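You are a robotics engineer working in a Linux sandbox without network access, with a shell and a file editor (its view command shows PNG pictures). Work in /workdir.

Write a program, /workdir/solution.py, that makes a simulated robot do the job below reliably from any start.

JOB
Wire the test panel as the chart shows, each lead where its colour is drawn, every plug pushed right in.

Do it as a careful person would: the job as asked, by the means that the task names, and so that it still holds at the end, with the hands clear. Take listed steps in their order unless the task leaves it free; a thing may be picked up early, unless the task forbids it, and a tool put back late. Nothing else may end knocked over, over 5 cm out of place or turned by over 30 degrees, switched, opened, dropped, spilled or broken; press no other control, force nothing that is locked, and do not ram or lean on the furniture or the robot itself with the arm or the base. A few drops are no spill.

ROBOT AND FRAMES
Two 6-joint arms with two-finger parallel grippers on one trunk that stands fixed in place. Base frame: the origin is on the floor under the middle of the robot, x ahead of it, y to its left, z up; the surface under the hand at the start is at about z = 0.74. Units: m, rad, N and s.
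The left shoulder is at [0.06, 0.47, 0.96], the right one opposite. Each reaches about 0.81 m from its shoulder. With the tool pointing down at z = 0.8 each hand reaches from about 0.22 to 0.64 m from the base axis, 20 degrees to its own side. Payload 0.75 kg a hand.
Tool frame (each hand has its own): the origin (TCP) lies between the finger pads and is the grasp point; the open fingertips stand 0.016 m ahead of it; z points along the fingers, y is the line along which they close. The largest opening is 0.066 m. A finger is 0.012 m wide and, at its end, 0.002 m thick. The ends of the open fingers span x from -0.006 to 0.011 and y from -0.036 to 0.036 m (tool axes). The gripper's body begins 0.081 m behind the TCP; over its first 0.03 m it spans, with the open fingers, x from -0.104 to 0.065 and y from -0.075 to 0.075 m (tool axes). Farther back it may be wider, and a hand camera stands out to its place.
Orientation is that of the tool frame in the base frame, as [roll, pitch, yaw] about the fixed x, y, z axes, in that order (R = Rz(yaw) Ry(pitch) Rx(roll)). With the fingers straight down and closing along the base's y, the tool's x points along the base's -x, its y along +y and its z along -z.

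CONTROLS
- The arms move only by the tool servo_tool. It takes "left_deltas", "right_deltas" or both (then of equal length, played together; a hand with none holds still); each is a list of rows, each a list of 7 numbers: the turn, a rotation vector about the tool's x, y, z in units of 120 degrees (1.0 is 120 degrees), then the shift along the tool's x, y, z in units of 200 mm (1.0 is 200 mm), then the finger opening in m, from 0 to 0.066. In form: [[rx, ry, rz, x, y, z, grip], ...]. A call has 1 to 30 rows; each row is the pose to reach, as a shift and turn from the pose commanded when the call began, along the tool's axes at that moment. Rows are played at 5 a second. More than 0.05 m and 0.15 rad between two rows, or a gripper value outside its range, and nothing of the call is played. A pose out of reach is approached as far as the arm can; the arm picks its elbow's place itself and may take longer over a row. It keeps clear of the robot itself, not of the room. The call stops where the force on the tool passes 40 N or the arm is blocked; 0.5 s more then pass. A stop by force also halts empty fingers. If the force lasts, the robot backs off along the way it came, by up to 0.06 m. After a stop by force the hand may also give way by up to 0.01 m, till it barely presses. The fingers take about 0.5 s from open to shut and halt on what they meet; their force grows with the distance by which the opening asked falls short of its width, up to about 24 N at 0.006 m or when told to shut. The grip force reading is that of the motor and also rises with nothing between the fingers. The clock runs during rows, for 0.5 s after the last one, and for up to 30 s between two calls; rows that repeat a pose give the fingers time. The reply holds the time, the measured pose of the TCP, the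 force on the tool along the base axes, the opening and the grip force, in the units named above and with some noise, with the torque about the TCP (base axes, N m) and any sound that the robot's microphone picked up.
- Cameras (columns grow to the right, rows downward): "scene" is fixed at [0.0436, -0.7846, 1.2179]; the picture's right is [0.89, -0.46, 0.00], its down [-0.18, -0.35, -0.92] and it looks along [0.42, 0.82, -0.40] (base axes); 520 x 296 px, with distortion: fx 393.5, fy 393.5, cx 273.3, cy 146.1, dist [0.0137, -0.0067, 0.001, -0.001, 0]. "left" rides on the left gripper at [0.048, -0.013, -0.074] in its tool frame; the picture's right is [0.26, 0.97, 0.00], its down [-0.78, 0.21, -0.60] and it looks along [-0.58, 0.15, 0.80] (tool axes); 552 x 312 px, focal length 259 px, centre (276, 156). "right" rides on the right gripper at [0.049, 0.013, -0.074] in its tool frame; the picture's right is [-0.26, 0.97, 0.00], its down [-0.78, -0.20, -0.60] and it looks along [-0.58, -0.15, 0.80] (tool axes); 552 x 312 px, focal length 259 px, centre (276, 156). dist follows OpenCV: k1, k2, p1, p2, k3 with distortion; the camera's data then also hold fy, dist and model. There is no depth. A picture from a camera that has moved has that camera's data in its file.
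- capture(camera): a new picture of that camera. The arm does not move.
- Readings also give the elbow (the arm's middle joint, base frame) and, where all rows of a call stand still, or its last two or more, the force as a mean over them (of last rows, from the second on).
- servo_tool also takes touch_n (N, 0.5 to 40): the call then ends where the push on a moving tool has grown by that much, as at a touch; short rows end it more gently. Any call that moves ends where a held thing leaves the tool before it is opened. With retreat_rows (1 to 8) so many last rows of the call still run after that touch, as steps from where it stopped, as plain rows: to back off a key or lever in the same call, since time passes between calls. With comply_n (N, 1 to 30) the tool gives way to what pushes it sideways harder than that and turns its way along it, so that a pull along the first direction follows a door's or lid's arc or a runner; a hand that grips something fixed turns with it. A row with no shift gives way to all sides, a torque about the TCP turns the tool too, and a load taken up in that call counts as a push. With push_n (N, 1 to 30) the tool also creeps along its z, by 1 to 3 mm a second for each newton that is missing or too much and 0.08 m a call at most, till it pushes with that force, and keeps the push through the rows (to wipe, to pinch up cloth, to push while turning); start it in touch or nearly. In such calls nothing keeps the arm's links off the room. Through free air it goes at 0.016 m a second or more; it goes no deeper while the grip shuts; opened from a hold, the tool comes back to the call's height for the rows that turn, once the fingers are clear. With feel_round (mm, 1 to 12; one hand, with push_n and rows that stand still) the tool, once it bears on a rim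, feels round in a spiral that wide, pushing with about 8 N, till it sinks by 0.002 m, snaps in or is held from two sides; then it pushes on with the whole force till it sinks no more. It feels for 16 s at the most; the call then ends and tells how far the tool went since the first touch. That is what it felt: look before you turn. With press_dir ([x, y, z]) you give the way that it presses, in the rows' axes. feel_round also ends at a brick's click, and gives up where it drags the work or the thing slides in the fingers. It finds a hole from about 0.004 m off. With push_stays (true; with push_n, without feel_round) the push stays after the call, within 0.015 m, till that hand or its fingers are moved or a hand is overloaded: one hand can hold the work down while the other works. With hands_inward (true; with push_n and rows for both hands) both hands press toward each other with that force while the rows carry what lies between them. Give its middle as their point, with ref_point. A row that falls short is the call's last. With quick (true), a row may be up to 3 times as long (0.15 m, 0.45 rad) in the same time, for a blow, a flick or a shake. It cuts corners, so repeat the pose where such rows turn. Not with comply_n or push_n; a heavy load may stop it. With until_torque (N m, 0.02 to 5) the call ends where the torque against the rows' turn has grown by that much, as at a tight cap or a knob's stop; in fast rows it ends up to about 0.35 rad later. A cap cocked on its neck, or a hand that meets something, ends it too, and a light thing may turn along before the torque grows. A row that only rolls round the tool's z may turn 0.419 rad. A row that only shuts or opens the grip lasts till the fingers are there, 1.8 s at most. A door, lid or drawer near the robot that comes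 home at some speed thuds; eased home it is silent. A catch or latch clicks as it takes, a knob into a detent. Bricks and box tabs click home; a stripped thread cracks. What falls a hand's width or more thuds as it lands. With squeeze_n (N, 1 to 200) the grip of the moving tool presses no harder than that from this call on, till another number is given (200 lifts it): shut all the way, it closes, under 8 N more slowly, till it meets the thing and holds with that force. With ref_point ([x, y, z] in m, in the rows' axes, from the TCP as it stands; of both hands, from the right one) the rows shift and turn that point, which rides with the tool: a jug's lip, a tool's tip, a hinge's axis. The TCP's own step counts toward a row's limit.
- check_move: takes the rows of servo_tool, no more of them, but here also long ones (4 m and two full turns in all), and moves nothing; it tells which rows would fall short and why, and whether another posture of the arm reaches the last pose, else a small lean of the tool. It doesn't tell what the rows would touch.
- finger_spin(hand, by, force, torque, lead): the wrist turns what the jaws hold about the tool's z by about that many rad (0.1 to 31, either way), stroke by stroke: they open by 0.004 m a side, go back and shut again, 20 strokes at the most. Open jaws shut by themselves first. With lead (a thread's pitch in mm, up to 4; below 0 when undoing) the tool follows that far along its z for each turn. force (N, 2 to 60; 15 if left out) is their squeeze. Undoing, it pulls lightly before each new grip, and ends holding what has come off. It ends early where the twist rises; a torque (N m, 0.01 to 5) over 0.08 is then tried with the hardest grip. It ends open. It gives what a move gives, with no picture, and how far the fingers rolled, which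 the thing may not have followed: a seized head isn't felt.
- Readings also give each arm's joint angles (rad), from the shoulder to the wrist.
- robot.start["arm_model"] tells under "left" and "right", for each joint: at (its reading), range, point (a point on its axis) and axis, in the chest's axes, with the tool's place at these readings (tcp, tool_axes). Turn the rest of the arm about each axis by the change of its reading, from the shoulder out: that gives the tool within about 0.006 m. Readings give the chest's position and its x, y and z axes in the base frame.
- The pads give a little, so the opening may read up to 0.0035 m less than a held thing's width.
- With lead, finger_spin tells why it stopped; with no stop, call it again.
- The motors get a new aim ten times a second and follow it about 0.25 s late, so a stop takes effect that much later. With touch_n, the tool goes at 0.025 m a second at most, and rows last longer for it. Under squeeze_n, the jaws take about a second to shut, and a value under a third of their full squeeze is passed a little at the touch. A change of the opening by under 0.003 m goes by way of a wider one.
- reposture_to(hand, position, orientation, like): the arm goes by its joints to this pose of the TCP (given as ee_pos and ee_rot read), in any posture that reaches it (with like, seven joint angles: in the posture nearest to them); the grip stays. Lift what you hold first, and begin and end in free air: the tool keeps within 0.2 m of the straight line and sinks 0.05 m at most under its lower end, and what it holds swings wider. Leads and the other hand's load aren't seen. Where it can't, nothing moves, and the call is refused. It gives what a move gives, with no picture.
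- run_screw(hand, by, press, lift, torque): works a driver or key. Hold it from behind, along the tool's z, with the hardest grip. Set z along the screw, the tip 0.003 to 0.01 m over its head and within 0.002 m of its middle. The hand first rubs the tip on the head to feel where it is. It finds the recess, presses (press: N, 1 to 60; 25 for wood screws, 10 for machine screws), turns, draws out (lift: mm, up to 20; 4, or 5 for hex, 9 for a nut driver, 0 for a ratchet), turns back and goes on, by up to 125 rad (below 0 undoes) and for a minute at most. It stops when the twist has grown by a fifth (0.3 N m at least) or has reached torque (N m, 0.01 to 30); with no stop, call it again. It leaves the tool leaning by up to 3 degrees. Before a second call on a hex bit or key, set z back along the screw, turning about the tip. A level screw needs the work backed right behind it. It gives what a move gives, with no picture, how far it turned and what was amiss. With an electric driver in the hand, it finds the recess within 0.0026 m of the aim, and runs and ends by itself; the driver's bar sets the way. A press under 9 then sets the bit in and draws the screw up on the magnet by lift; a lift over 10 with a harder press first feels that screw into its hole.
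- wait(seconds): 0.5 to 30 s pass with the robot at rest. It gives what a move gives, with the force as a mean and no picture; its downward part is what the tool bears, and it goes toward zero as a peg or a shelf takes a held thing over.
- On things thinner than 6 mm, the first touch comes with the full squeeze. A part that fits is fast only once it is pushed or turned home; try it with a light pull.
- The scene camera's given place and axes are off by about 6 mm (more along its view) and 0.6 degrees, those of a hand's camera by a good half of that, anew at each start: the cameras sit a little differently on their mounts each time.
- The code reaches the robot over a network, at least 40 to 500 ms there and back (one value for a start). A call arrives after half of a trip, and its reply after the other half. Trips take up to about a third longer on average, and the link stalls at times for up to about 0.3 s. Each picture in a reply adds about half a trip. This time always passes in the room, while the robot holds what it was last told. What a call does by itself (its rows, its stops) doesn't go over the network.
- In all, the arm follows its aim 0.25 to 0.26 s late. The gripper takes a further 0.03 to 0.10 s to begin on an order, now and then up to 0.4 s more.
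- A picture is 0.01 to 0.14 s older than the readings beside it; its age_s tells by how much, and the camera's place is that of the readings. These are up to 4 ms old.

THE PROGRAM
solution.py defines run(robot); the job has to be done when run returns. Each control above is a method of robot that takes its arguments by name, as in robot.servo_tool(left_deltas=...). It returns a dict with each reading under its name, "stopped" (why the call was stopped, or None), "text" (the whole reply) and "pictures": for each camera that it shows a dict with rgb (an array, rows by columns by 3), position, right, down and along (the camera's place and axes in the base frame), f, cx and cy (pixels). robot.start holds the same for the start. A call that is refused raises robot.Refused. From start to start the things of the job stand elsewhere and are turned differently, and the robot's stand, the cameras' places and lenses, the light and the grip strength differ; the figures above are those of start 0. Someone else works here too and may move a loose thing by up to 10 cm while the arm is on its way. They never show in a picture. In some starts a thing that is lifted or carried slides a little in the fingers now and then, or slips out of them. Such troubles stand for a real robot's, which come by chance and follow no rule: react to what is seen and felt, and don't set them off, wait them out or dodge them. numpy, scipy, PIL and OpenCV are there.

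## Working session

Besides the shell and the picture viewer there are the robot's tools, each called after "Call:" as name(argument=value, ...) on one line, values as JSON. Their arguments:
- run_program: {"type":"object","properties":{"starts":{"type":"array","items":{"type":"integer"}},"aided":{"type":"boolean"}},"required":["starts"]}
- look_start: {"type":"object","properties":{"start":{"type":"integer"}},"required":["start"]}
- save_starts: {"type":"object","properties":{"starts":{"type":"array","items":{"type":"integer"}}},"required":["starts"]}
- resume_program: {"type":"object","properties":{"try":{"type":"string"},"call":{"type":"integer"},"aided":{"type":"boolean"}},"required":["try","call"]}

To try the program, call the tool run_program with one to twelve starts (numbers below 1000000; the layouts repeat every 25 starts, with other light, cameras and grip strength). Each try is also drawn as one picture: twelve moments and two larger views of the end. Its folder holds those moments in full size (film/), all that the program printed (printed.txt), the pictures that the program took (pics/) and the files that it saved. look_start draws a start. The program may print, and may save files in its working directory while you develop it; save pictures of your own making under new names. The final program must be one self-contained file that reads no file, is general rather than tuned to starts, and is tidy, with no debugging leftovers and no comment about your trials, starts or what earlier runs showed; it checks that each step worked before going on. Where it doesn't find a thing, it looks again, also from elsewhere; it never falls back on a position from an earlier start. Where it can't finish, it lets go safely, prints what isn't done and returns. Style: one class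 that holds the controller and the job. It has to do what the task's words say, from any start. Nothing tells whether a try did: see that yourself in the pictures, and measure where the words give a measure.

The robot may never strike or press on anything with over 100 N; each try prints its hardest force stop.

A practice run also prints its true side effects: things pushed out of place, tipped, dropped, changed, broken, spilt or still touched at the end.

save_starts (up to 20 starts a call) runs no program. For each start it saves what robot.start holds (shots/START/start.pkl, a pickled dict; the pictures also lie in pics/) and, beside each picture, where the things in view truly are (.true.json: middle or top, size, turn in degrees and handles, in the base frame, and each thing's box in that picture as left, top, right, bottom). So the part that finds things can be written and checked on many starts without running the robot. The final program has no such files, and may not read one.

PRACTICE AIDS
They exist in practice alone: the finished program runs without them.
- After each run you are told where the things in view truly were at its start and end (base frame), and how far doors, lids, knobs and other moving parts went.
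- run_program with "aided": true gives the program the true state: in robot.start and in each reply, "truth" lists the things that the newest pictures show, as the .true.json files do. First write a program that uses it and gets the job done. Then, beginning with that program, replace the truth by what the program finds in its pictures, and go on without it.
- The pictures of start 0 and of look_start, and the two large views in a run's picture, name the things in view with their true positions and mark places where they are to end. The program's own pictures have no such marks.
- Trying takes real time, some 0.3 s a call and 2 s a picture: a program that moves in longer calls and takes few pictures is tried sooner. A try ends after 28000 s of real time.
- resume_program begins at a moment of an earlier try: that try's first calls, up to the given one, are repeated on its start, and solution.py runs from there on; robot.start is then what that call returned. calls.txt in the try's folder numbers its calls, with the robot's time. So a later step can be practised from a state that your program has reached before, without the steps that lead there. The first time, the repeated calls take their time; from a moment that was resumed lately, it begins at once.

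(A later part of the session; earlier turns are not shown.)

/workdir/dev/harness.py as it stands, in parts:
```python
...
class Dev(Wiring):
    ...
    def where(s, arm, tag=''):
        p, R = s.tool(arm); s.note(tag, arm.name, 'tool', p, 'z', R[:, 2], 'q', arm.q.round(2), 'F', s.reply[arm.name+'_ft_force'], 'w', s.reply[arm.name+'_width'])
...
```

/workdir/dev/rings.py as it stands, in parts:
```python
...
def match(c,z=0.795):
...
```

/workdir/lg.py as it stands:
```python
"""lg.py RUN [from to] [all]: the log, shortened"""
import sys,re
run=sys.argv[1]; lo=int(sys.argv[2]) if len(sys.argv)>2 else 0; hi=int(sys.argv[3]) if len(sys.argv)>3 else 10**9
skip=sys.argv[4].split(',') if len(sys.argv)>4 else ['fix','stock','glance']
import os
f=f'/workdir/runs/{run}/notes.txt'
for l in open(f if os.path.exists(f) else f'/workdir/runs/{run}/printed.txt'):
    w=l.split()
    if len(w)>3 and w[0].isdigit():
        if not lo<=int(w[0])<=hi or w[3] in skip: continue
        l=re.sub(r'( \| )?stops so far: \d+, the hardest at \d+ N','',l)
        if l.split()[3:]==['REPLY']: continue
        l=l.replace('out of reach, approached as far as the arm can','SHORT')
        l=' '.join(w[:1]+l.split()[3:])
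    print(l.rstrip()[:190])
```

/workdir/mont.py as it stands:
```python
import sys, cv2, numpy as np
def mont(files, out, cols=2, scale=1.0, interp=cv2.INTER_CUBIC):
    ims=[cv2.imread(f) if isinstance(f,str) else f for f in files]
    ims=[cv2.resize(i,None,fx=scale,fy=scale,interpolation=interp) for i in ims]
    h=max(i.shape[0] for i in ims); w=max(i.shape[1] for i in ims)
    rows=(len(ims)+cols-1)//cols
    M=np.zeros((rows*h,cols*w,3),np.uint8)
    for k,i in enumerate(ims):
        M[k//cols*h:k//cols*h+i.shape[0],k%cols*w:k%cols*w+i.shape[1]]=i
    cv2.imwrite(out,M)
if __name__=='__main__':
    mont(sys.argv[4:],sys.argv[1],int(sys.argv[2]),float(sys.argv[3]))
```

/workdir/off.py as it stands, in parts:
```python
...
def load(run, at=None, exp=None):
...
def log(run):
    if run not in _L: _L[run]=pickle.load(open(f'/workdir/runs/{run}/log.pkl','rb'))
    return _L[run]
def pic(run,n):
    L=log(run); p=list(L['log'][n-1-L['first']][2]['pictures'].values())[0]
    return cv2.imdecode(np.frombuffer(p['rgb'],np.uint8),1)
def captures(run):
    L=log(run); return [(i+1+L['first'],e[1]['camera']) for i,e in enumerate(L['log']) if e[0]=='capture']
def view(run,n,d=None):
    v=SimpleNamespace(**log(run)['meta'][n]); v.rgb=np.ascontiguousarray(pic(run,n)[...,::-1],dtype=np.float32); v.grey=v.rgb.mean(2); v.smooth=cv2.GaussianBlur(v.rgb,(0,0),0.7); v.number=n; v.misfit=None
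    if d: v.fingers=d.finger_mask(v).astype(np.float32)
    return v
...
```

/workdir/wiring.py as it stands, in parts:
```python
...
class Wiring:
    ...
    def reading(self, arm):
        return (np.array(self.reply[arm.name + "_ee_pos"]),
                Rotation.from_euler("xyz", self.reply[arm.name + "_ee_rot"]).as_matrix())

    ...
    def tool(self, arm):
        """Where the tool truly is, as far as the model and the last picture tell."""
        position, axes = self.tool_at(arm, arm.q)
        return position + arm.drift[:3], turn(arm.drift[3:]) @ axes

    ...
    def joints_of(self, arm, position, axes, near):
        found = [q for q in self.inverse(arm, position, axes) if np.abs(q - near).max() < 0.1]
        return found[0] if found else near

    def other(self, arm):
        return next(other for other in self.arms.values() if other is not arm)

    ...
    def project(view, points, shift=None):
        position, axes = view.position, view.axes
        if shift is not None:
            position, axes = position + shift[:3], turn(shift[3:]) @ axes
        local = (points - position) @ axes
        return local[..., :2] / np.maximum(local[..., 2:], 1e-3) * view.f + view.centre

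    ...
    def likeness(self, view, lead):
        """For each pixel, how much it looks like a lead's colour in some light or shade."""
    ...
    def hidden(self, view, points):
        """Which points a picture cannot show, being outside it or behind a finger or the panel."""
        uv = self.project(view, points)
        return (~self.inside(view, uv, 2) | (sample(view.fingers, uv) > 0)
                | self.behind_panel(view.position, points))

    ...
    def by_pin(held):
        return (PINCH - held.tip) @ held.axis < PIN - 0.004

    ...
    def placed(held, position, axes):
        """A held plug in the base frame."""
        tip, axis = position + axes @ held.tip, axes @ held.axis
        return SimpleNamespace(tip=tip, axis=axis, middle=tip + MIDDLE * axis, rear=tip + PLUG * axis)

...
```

```bash
cd /workdir && python lg.py 036_start8 48 260 fix,stock,glance,PLACES,share,MARK,few,hover,dip,push,stereo | cut -c1-200 | grep -v "^1[3-9][0-9] hold"; python off.py 036_start8 4 0.75 70-80 97-106 248-258
```

```text
56 found [([0.36, -0.021, 0.76], [-0.12, -0.92, 0.37], [0.64, 0.71]), ([0.368, -0.023, 0.748], [-0.31, -0.74, 0.59], [0.53, 0.6]), ([0.324, -0.022, 0.756], [-0.02, -1.0, 0.08], [0.52, 0.54])
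56 pick (5, 12) right 0.5432 45 [0.0522 0.3898 -0.9194]
58 plug [0.3635 -0.0219 0.7566] [-0.103 -0.9393 0.3272] [0.2283] 0.3785 [3.2 -0.8 -3] miss [-10 3.2 54.6]
60 plug [0.3642 -0.0215 0.7556] [0.0293 -0.9488 0.3146] [0.5395] 0.5727 [0.6907 0.4023 -1.066] miss [-2.9 -1.6 14.8]
62 plug [0.3644 -0.0214 0.7567] [0.0534 -0.9618 0.2685] [0.5815] 0.6236 [0.1862 0.1146 1.172] miss [-0.4 -4.4 1.2]
63 width 0.0111
65 hold right [30 0.2 22.4] 65.37 [0.7543] was [25 -0 30.2] 48.15 [0.518] 8.304
68 in air []
70 in air [([0.415, -0.001, 0.922], [-0.0, -0.04, 1.0], [0.76, 0.75])]
70 air grasp left 0.274 85 [0.9774 0.1972 -0.0763]
72 plug [0.4147 -0.0007 0.9247] [0.0653 -0.0366 0.9972] [0.7634] 0.8578 [0.2 0.5 2.4] miss [-0.7 0.7 45.1]
74 plug [0.4144 -0.0012 0.9243] [0.046 -0.0441 0.998] [0.7847] 0.7702 [-0.3173 -0.4432 -0.4528] miss [-4.7 -0.9 14.6]
76 plug [0.4138 -0.0012 0.9243] [0.0659 -0.0382 0.9971] [0.8009] 0.6912 [-0.6774 -0.0118 0.0617] miss [1.155 0.396 -0.5092]
77 width 0.0094
77 TROUBLE the fingers missed a plug
86 in air []
88 in air [([0.412, -0.003, 0.921], [-0.03, -0.01, 1.0], [0.66, 0.75])]
88 air grasp left 0.3715 85 [0.9983 0.0209 -0.0551]
90 plug [0.4127 -0.0024 0.923] [0.0161 -0.0354 0.9992] [0.7599] 0.8141 [0.6 0.2 2.2] miss [-2 0 47.2]
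92 plug [0.4123 -0.0023 0.9232] [0.0589 -0.0287 0.9979] [0.8101] 0.7044 [-0.3941 0.1471 0.179] miss [-3 0.3 13.9]
94 plug [0.4121 -0.0024 0.9228] [0.0647 -0.027 0.9975] [0.7804] 0.6145 [-0.2877 -0.1099 -0.3772] miss [1.5 0.5 -0.1]
95 width 0.0027
96 insert 5 right 65
99 hold right [30.4 0 22.7] 65.12 [0.3996] was [30 0.2 22.4] 65.37 [0.3996] 1.23
102 hold right [29.9 0.2 23] 66.43 [0.5517] was [30.4 0 22.7] 65.12 [0.5068] 1.088
103 REPLY heard: thud | stopped in row 1 (left hand): the held thing left the tool; the commanded pose is now the measured one
103 TROUBLE an arm did not get to its goal
114 in air []
116 in air [([0.388, -0.002, 0.921], [-0.31, -0.21, 0.93], [0.78, 0.74]), ([0.393, 0.001, 0.911], [-0.76, -0.04, 0.65], [0.62, 0.67])]
116 air grasp left 0.5349 85 [0.9252 -0.3545 0.1354]
118 plug [0.3897 -0.0015 0.9227] [-0.3088 -0.209 0.9279] [0.7169] 0.7755 [1.301 -0.0149 1.405] miss [-1.1 -1.5 50]
120 plug [0.3889 -0.0013 0.9219] [-0.2961 -0.2108 0.9316] [0.6825] 0.6499 [-0.8238 0.1975 -0.7411] miss [0.8 0.2 13.7]
122 plug [0.3884 -0.001 0.9215] [-0.2985 -0.2068 0.9317] [0.6859] 0.5569 [-0.4698 0.292 -0.4515] miss [0.5024 -0.2385 -0.4055]
123 width 0.0027
124 insert 5 right 50
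127 hold right [29.9 0.1 23.2] 66.26 [0.5648] was [29.5 0.1 23.7] 65.45 [0.5648] 0.5905
142 REPLY heard: snap
148 in air []
150 in air [([0.463, -0.094, 0.928], [0.2, 0.18, 0.96], [0.65, 0.63])]
150 air grasp right 0.8682 40 [0.2421 0.3341 -0.9109]
152 plug [0.462 -0.0951 0.9292] [0.1649 0.1756 0.9706] [0.2995] 0.7255 [-0.8258 -1.077 1.153] miss [-1 -1.2 46.5]
154 plug [0.463 -0.0949 0.9294] [0.1939 0.1846 0.9635] [0.4015] 0.7368 [0.9298 0.1446 0.2621] miss [-1.9 -0.5 13.6]
156 plug [0.4632 -0.0946 0.93] [0.1872 0.1713 0.9673] [0.4632] 0.6373 [0.2418 0.3091 0.615] miss [-0.6283 -0.0093 -0.6937]
157 width 0.0112
161 insert 12 right 10
199 REPLY heard: snap
210 found [([0.482, 0.135, 0.757], [-0.0, 1.0, 0.03], [0.78, 0.77]), ([0.522, 0.135, 0.757], [-0.0, 1.0, -0.01], [0.74, 0.73])]
210 pick (3, 4) left 4.169 45 [0.0009 -0.7142 -0.7]
213 plug [0.5212 0.1342 0.7551] [-0.0024 1 -0] [0.6333] 0.8316 [-0.5 -1.1 -1.8] miss [-19.5 -0.9 44.2]
215 plug [0.5212 0.1337 0.7551] [-0.0035 1 -0] [0.607] 0.8293 [-0.0556 -0.4729 0] miss [-5.4 -1.2 13.1]
217 plug [0.5209 0.1338 0.7551] [-0.0047 1 -0] [0.6983] 0.799 [-0.2288 0.117 0] miss [-1.6 1.1 1.3]
218 width 0.011
220 hold left [21.2 0.4 31.7] 46.09 [0.5167] was [21.4 0 32.8] 44.88 [0.5167] 2.65
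224 in air []
226 in air [([0.399, 0.015, 0.939], [-0.26, -0.15, 0.95], [0.73, 0.6])]
226 air grasp right 0.854 44 [0.8488 0.3441 -0.4014]
228 plug [0.4014 0.0165 0.9393] [-0.1945 -0.0758 0.978] [0.6245] 0.7765 [2.7 1.9 0.2] miss [-6.3 -0.8 51.1]
230 plug [0.4005 0.0159 0.9392] [-0.1371 -0.0408 0.9897] [0.5959] 0.7858 [-0.9097 -0.6687 -0.1618] miss [-2.1 -1.6 13.7]
232 plug [0.4008 0.0161 0.9392] [-0.0968 -0.0167 0.9952] [0.5489] 0.8183 [0.2701 0.206 0.0383] miss [-0.5332 -1.49 -0.9809]
233 width 0.0109
234 hold right [31.6 -0.3 20.6] 64.67 [0.6107] was [25.8 0 26.9] 51.07 [0.3853] 11.45
242 in air []
244 in air [([0.397, 0.044, 0.932], [-0.09, -0.52, 0.85], [0.74, 0.77])]
244 air grasp left 0.5148 85 [0.9285 0.3158 0.1953]
246 plug [0.4177 0.0488 0.9477] [0.0746 -0.5406 0.8379] [0.4568] 0.8789 [20.8 4.4 15.7] miss [-13.9 7.5 66.7]
248 plug [0.4172 0.049 0.9451] [0.0792 -0.5626 0.8229] [0.21] 0.8396 [-0.4 0.2 -2.6] miss [-0 1.3 14.3]
250 plug [0.4133 0.0469 0.9447] [0.0968 -0.5637 0.8203] [0.1997] 0.7381 [-3.9 -2.1 -0.4] miss [-1.8 0.4 -5.5]
252 plug [0.4062 0.0464 0.939] [0.0734 -0.5448 0.8353] [0.3458] 0.6971 [-7.2 -0.5 -5.7] miss [6.1 -2.9 -7.5]
254 plug [0.4063 0.0461 0.9389] [0.0805 -0.5505 0.8309] [0.3828] 0.7618 [0.0845 -0.2755 -0.0957] miss [-0.431 -0.1404 -0.2685]
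255 width 0.0081
255 TROUBLE the fingers missed a plug
```

View /workdir/v/a.png

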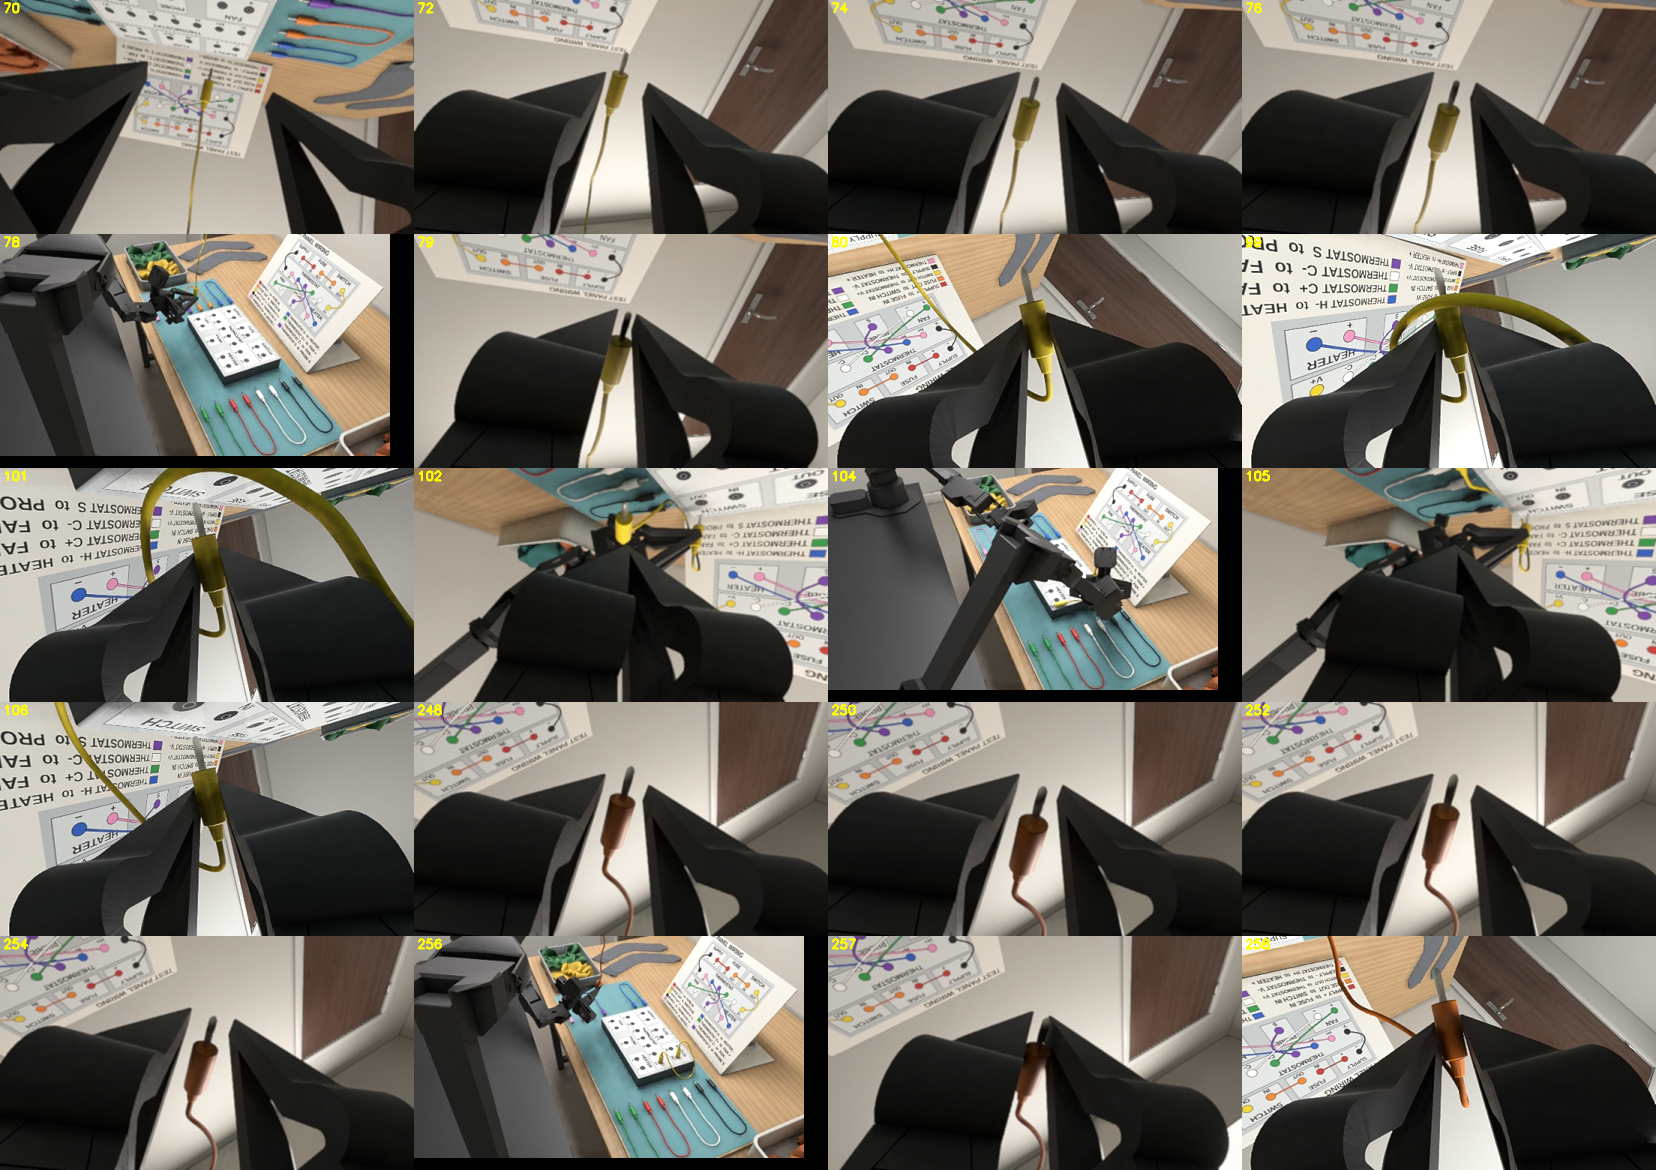

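```bash
cd /workdir && python lg.py 036_start0 165 195 fix,few | cut -c1-200; python lg.py 036_start2 276 310 fix,few | cut -c1-200; python - <<'E'
import off, cv2
from mont import mont
ims=[]
for run,ns in (('036_start0',[n for n,c in off.captures('036_start0') if 180<=n<=193]),('036_start2',[n for n,c in off.captures('036_start2') if 295<=n<=306]),('036_start8',[224,226,228,230,232,234])):
    for n in ns:
        im=off.pic(run,n).copy(); cv2.putText(im,run[4:]+' '+str(n),(4,16),0,0.55,(0,255,255),2); ims.append(im)
mont(ims,'v/a.png',4,0.8)
E
```

```text
167 MARK (5, 12)
168 share {0: 'right', 6: 'left'} {('left', 0): 0.4, ('left', 6): 0.4, ('right', 0): 0.7, ('right', 6): 0.7}
173 found [([0.517, -0.239, 0.758], [0.02, -1.0, -0.02], [0.85, 0.89]), ([0.556, -0.238, 0.758], [0.03, -1.0, -0.07], [0.81, 0.89]), ([0.517, -0.25, 0.755], [-0.12, 0.82, 0.56], [0.66, 0.64]
173 pick (0, 6) right 0.2603 45 [-0.0126 0.7216 -0.6922]
175 plug [0.5159 -0.2371 0.7566] [0.02 -0.9998 -0] [0.5552] 0.9047 [-0.7 1.6 -1] miss [-19.7 1.9 43.4]
177 plug [0.516 -0.237 0.7566] [0.0281 -0.9996 0] [0.5208] 0.8591 [0.0602 0.0763 0] miss [-7.8 1.1 12.2]
179 plug [0.516 -0.237 0.7566] [0.0282 -0.9996 0] [0.5499] 0.7932 [0.0405 0.0586 0] miss [-2.9 -2.5 0.8]
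180 width 0.011
182 hold right [21.4 -0.3 30.7] 47.2 [0.4255] was [20.1 -0 32.3] 44.76 [0.4255] 2.029
182 MARK (0, 6)
186 in air []
188 in air [([0.394, -0.007, 0.924], [0.37, -0.32, 0.87], [0.97, 0.95])]
188 air grasp left 0.8051 44 [0.1238 -0.341 -0.9319]
189 REPLY stopped in row 11 (right hand): the arm was blocked; the commanded pose is now the measured one
189 TROUBLE an arm did not get to its goal
193 MARK (0, 6)
195 REFUSED servo_tool row 1 steps farther than a row can; nothing moved
278 MARK (1, 2)
279 share {3: 'right', 4: 'left'} {('left', 3): 0.7, ('left', 4): 1.0, ('right', 3): 0.7, ('right', 4): 1.1}
284 found [([0.468, 0.281, 0.76], [-0.12, 0.95, 0.28], [0.72, 0.88]), ([0.428, 0.281, 0.761], [-0.06, 0.98, 0.21], [0.6, 0.9])]
284 pick (3, 4) left 0.6738 38 [0.0735 -0.5812 -0.8104]
287 plug [0.4691 0.2799 0.7562] [-0.0266 0.9828 0.1829] [0.4095] 0.7669 [1.3 -1.5 -3.6] miss [-15.6 -1.5 47.2]
289 plug [0.469 0.2808 0.757] [0.0208 0.9998 0] [0.6452] 0.8421 [-0.1346 0.9582 0.7236] miss [-5.8 -1.1 13.4]
291 plug [0.4691 0.2808 0.757] [-0.009 1 -0] [0.7637] 0.8703 [0.0965 0.0163 0] miss [0.3407 -0.8308 0.4423]
292 width 0.0106
294 hold left [26.4 -0.6 26.9] 55.37 [0.4845] was [26.6 0 28.5] 54.22 [0.4845] 2.697
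294 MARK (3, 4)
298 in air []
300 in air [([0.381, -0.0, 0.931], [0.2, 0.13, 0.97], [0.95, 0.86])]
300 air grasp right 0.7813 44 [0.424 0.3858 -0.8194]
302 plug [0.3948 0.0132 0.9291] [0.1876 0.149 0.9709] [0.768] 0.9065 [13.6 13.3 -2.4] miss [0.8 19 75.9]
303 REPLY stopped in row 7 (left hand): the arm was blocked (hand on the other arm); the commanded pose is now the measured one
303 TROUBLE an arm did not get to its goal
307 MARK (3, 4)
309 REFUSED servo_tool row 1 steps farther than a row can; nothing moved
```

View /workdir/v/a.png

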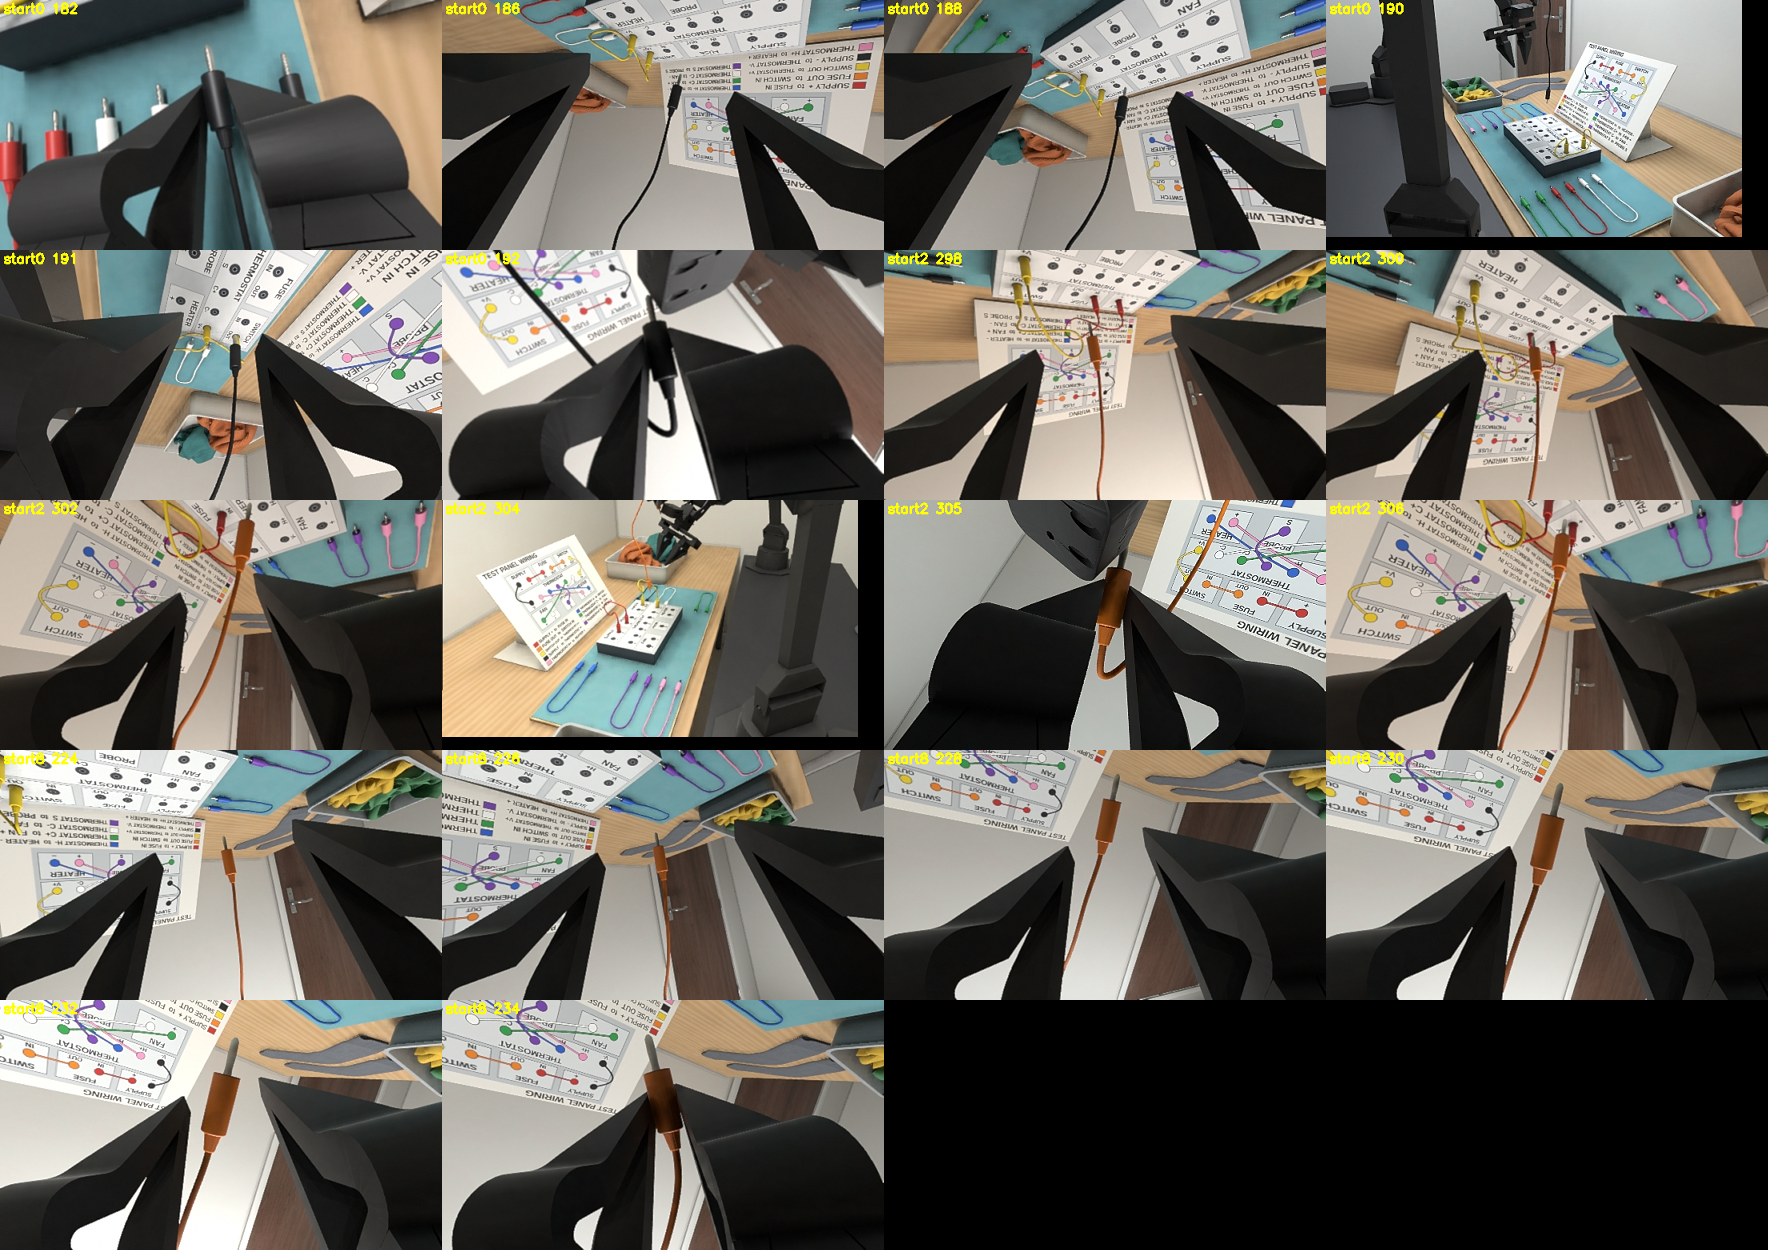

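```bash
cd /workdir && cat > t.py <<'E'
import off, cv2, numpy as np, re, base64, zlib, pickle
from mont import mont
from types import SimpleNamespace as NS
ims=[]
for run in ('036_start0','036_start2','036_start8','036_start21'):
    L=off.log(run)
    lines=open(f'runs/{run}/notes.txt').read().split('\n')
    for k,l in enumerate(lines):
        m=re.match(r'\s*(\d+)\s+\d+\s+\d+ in air \[\((\[.*?\]), (\[.*?\])',l)
        if not m: continue
        n=int(m[1]); mid=np.array(eval(m[2])); ax=np.array(eval(m[3])); ax/=np.linalg.norm(ax)
        at=max(s for s in L['states'] if s<n)
        d,G=off.load(run,at); 
        v=off.view(run,n,d); holder=d.other(d.arms[v.arm.name])
        if holder.held is None or d.by_pin(holder.held): continue
        j=n-1
        while L['log'][j][0]=='capture': j-=1
        d.reply=L['log'][j][2]; holder.q=d.joints_of(holder,*d.reading(holder),np.array(d.reply[holder.name+'_joint angles'])[G['JOINTS']]); holder.drift[:]=0
        hp=d.placed(holder.held,*d.tool(holder))
        rear=mid+0.02325*ax
        # trace: fit 4 parameters
        views=[off.view(run,x,d) for x in (n-2,n)]
        lead=[l for l in d.leads if getattr(l,'hands',None) and not all(s in d.seated for s in l.sockets)][0]
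        likes=[cv2.GaussianBlur(d.likeness(w,lead)*(w.fingers==0),(0,0),1.5) for w in views]
        s=np.linspace(0.01,0.15,29)[:,None]
        a=G['unit'](np.cross(ax,[0,1,0])); b=np.cross(ax,a)
        rng=np.random.default_rng(0); best=np.zeros(4)
        def curve(x): 
            t=s/0.14
            return rear+s*ax+(x[...,0,None,None]*t**2+x[...,1,None,None]*t**2*(t-1))*a+(x[...,2,None,None]*t**2+x[...,3,None,None]*t**2*(t-1))*b
        for sc in (0.05,0.03,0.015,0.007,0.003):
            X=best+rng.normal(size=(3000,4))*sc; X[0]=best; C=curve(X)
            score=sum(np.where(d.hidden(w,C),0.15,G['sample'](lk,d.project(w,C))).mean(axis=1) for w,lk in zip(views,likes))-5*(X[:,1]**2+X[:,3]**2)
            best=X[score.argmax()]
        C=curve(best)
        top=hp.rear; Ln=np.linalg.norm(top-rear); t=s/Ln
        Q=rear+s*ax+(top-rear-ax*Ln)*t**2
        print(run,n,holder.name,'axis',ax.round(2),'rear-top',((rear-top)*1000).round(),'hold axis',hp.axis.round(2),'traced-rear@.12',((C[22]-rear)*1000).round(),'model',((Q[22]-rear)*1000).round(),score.max().round(2))
        for w in views:
            im=off.pic(run,w.number).copy()
            for P,c in ((C,(0,255,0)),(Q,(255,0,255))):
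                for u in d.project(w,P): cv2.circle(im,tuple(int(x) for x in u),1,c,-1)
            cv2.putText(im,run[4:]+' '+str(w.number),(4,16),0,0.55,(0,255,255),2); ims.append(im[:,140:420])
mont(ims,'v/a.png',7,0.9)
E
python t.py
```

```text
036_start0 72 right axis [ 0.08 -0.05  1.  ] rear-top [  43.  -14. -237.] hold axis [ 0.43 -0.24  0.87] traced-rear@.12 [-104.   10.  129.] model [ -6.   0. 119.] 0.2
036_start0 188 right axis [ 0.37 -0.32  0.87] rear-top [  57.  -22. -249.] hold axis [ 0.25 -0.39  0.89] traced-rear@.12 [ 31. -57. 104.] model [ 11. -16. 110.] 0.66
036_start2 70 left axis [ 0.11 -0.03  0.99] rear-top [  37.   -6. -238.] hold axis [0.22 0.35 0.91] traced-rear@.12 [ 55.  -3. 115.] model [ -3.  -0. 119.] 0.7
036_start2 169 right axis [ 0.06 -0.06  1.  ] rear-top [  38.  -18. -229.] hold axis [ 0.23 -0.37  0.9 ] traced-rear@.12 [ 18. -13. 119.] model [ -7.   1. 119.] 0.35
036_start2 300 left axis [0.2  0.13 0.97] rear-top [  47.   16. -237.] hold axis [0.31 0.23 0.92] traced-rear@.12 [ 23.  -9. 120.] model [  1.   4. 117.] 0.37
036_start8 70 right axis [-0.   -0.04  1.  ] rear-top [  44.  -14. -240.] hold axis [ 0.52 -0.23  0.82] traced-rear@.12 [  -7. -215.  112.] model [-11.   1. 119.] 0.18
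036_start8 88 right axis [-0.03 -0.01  1.  ] rear-top [  40.  -16. -243.] hold axis [ 0.52 -0.24  0.82] traced-rear@.12 [-165.   47.  116.] model [-11.   3. 119.] 0.16
036_start8 116 right axis [-0.31 -0.21  0.93] rear-top [   9.  -19. -243.] hold axis [ 0.52 -0.23  0.82] traced-rear@.12 [ 35.  97. 163.] model [-21.  -8. 115.] 0.18
036_start8 226 left axis [-0.26 -0.15  0.95] rear-top [  22.   18. -230.] hold axis [0.22 0.42 0.88] traced-rear@.12 [ 73.  41. 152.] model [-21. -14. 117.] 0.4
036_start8 244 right axis [-0.09 -0.52  0.85] rear-top [  29.   17. -239.] hold axis [ 0.5  -0.24  0.83] traced-rear@.12 [-95. 148. 221.] model [-13. -36. 110.] 0.18
036_start21 70 left axis [ 0.04 -0.07  1.  ] rear-top [  39.   -7. -237.] hold axis [0.32 0.31 0.9 ] traced-rear@.12 [ 40. -13. 118.] model [ -7.  -2. 119.] 0.58
036_start21 139 right axis [ 0.06 -0.07  1.  ] rear-top [  37.  -21. -227.] hold axis [ 0.24 -0.42  0.88] traced-rear@.12 [ 30. -10. 118.] model [ -6.   2. 119.] 0.69
036_start21 157 left axis [0.39 0.28 0.88] rear-top [  19.  -20. -228.] hold axis [0.14 0.44 0.89] traced-rear@.12 [-76. -70. 193.] model [ 17.  22. 113.] 0.33
```

View /workdir/v/a.png

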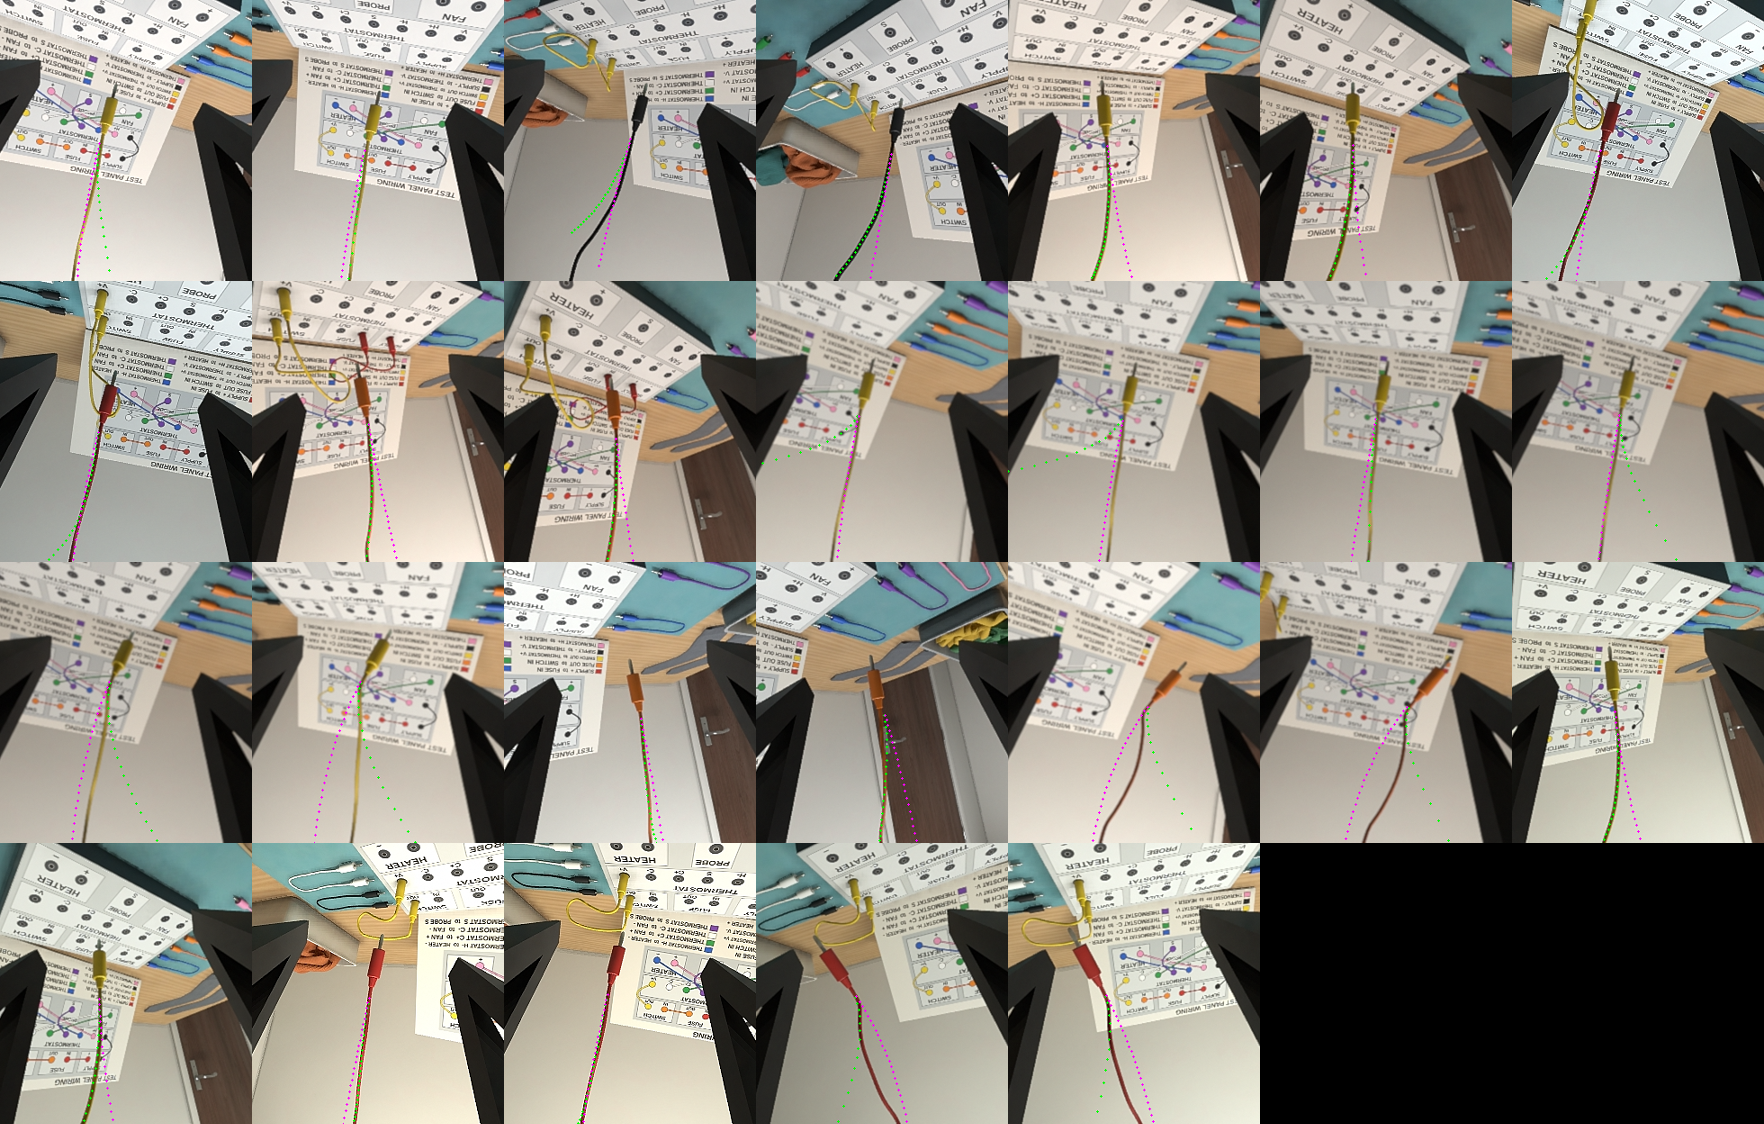

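```bash
cd /workdir && cp wiring.py dev/wiring_036.py && cat ed.py dry.py
```

```text
class Ed:
    def __init__(s): s.s=open('/workdir/wiring.py').read()
    def rep(s,a,b,n=1):
        assert s.s.count(a)==n,(s.s.count(a),a); s.s=s.s.replace(a,b)
    def between(s,a,b,new):
        assert s.s.count(a)==1,(s.s.count(a),a)
        i=s.s.index(a); j=len(s.s) if b is None else s.s.index(b,i+1); s.s=s.s[:i]+new+s.s[j:]
    def method(s,name,new):
        import re
        m=re.search(r'^(    @staticmethod\n)?    def %s\('%name,s.s,re.M); assert m,name
        n=re.search(r'(?<=\n)(    (@staticmethod|def |# ---)|\S)',s.s[m.end():])
        j=m.end()+n.start() if n else len(s.s)
        s.s=s.s[:m.start()]+(new.strip('\n')+'\n\n' if new.strip() else '')+s.s[j:]
    def save(s): compile(s.s,'w','exec'); open('/workdir/wiring.py','w').write(s.s.rstrip('\n')+'\n')
"""kinematic dry run of the planning"""
from off import *
import time, copy
def dry(shift, verbose=False):
    d,G=load('024_start0',52); S=G['SOCKETS']; UP=G['UP']; NS=SimpleNamespace
    d.random=np.random.default_rng(0); d.reply=dict(d.reply); d.quiet=not verbose; d.mark=lambda *a:None
    sh=np.r_[shift,0]; d.panel=d.panel+np.r_[sh,0]
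    homes={(7,16):(0.29,1),(9,15):(0.37,1),(3,4):(0.45,1),(8,17):(0.53,1),(10,13):(0.29,-1),(1,2):(0.37,-1),(11,14):(0.45,-1),(0,6):(0.53,-1),(5,12):(0.292,0)}
    st=NS(rows=0,lead=None,hung=None,step='',ev=[],worst={})
    def rears():
        r=[d.placed(a.held,*d.tool(a)).rear for a in d.arms.values() if a.held]
        if st.step.startswith('take_from') and len(r)==2 and any(n in d.seated for n in st.lead.sockets): r=r[:1]
        return r+[d.on_panel(S[n])+0.0365*UP for n in st.lead.sockets if n in d.seated and not (st.step=='let_go' and len(r)==2)] if st.lead else []
    def follow(paths,speed=0.2,hold=0,push=None):
        n=len(next(iter(paths.values()))); st.rows+=n+4
        for k in range(n):
            for h,p in paths.items(): d.arms[h].q=p[k]
            poses=[(*d.tool(a),a.grip if a.grip>0 else 0.011) for a in d.arms.values()]
            m=dict(room=min(d.room(*p)[0] for p in poses), gap=d.gap(d.hand_tree(*poses[0]),*poses[1]))
            r=rears(); m['slack']=0.29-max([np.linalg.norm(a-b) for a in r for b in r]+[0])
            m['q4']=min(a.q[4] for a in d.arms.values()); m['lim']=min(np.minimum(a.q-a.limits[0],a.limits[1]-a.q).min() for a in d.arms.values())
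            for key,v in m.items():
                if v<st.worst.get(key,(9,))[0]: st.worst[key]=(v,st.step)
    d.follow=follow
    def set_grip(arm,o,**k): arm.grip=o; d.reply[arm.name+'_width']=o; st.rows+=6; return o
    d.set_grip=set_grip; d.look=lambda arm:None; d.check_hold=lambda *a:True; d.measure_hold=lambda a:None
    def locate(lead):
        x,s=homes[lead.sockets]; y={1:0.18,-1:-0.24,0:0.03}[s]; ax=np.array([0,s or -1,0.]); 
        list(G['islice'](d.views_of(np.array([x,y,0.757])+sh),2))
        return [NS(tip=np.array([x+e,y,0.757])+sh-0.026*ax,axis=ax,middle=np.array([x+e,y,0.757])+sh+0.003*ax) for e in (-0.02,0.02)],[]
    d.locate=locate
    def find_plugs(views,lead,near):
        h=next(a for a in d.arms.values() if a.held); p=d.placed(h.held,*d.tool(h))
        if any(n in d.seated for n in lead.sockets): p.merit=1; p.merits=np.ones(1); return [p]
        m=p.middle+0.06*G['unit'](p.axis*[1,1,0])-(0.29-0.055*p.axis[2])*UP; st.ev.append('hang%s'%np.round(1000*(m-near)).astype(int))
        return [NS(middle=m,tip=m-G['MIDDLE']*UP,axis=UP,merit=1,merits=np.ones(1))]
    d.find_plugs=find_plugs
    def take(g,lead,views):
        d.line(g.arm,g.position,g.axes); g.held=d.grasped(d.angle_of(g),g.along); g.arm.held=g.held; g.arm.grip=0; d.reply[g.arm.name+'_width']=0.003 if d.by_pin(g.held) else 0.011
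        st.ev.append('%s%d(%.1f)'%(g.arm.name[0].upper(),d.angle_of(g.held),g.cost))
    d.take=take
    d.dip=lambda *a:True
    def push_home(arm,n,az):
        d.line(arm,*d.over(arm.held,n,az,-0.0155)); st.ev.append('%s>%d@%d(%.1f)'%(arm.name[0].upper(),n,az,d.way_in(arm,arm.held,n)[0])); return True
    d.push_home=push_home
    for name in ('pick_up','hang','hold_out','take_from','insert','let_go'):
        def wrap(f,name=name):
            def g(*a,**k):
                old=st.step; st.step=name
                try: return f(*a,**k)
                except G['Trouble'] as t:
                    if not old: st.ev.append('!!%s:%s'%(name,t)); 
                    raise
                finally: st.step=old
            return g
        setattr(d,name,wrap(getattr(d,name)))
    for l in d.leads: l.place=np.array([homes[l.sockets][0],{1:0.18,-1:-0.24,0:0.03}[homes[l.sockets][1]],0.757])+sh
    d.leads.sort(key=d.order); t0=time.time()
    for lead in d.leads:
        st.lead=lead; st.ev=[]; st.worst={}; r0=st.rows
        d.connect(lead)
        w=st.worst; bad=[f'{k} {w[k][0]:.3f} {w[k][1]}' for k,lim in dict(room=-0.002,gap=0.015,slack=0.04,q4=0.15,lim=0.1).items() if w[k][0]<lim]
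        print(lead.sockets,' '.join(st.ev[:12]),'%ds'%((st.rows-r0)/5),bad or '')
        for a in d.arms.values(): a.held=None
    print('shift',shift,'sim',st.rows/5,'cpu',round(time.time()-t0))
if __name__=='__main__':
    shifts=[(x,y) for x in (0,0.05) for y in (-0.05,0,0.05,0.1)]
    for i in sys.argv[1:]: dry(shifts[int(i)])
```

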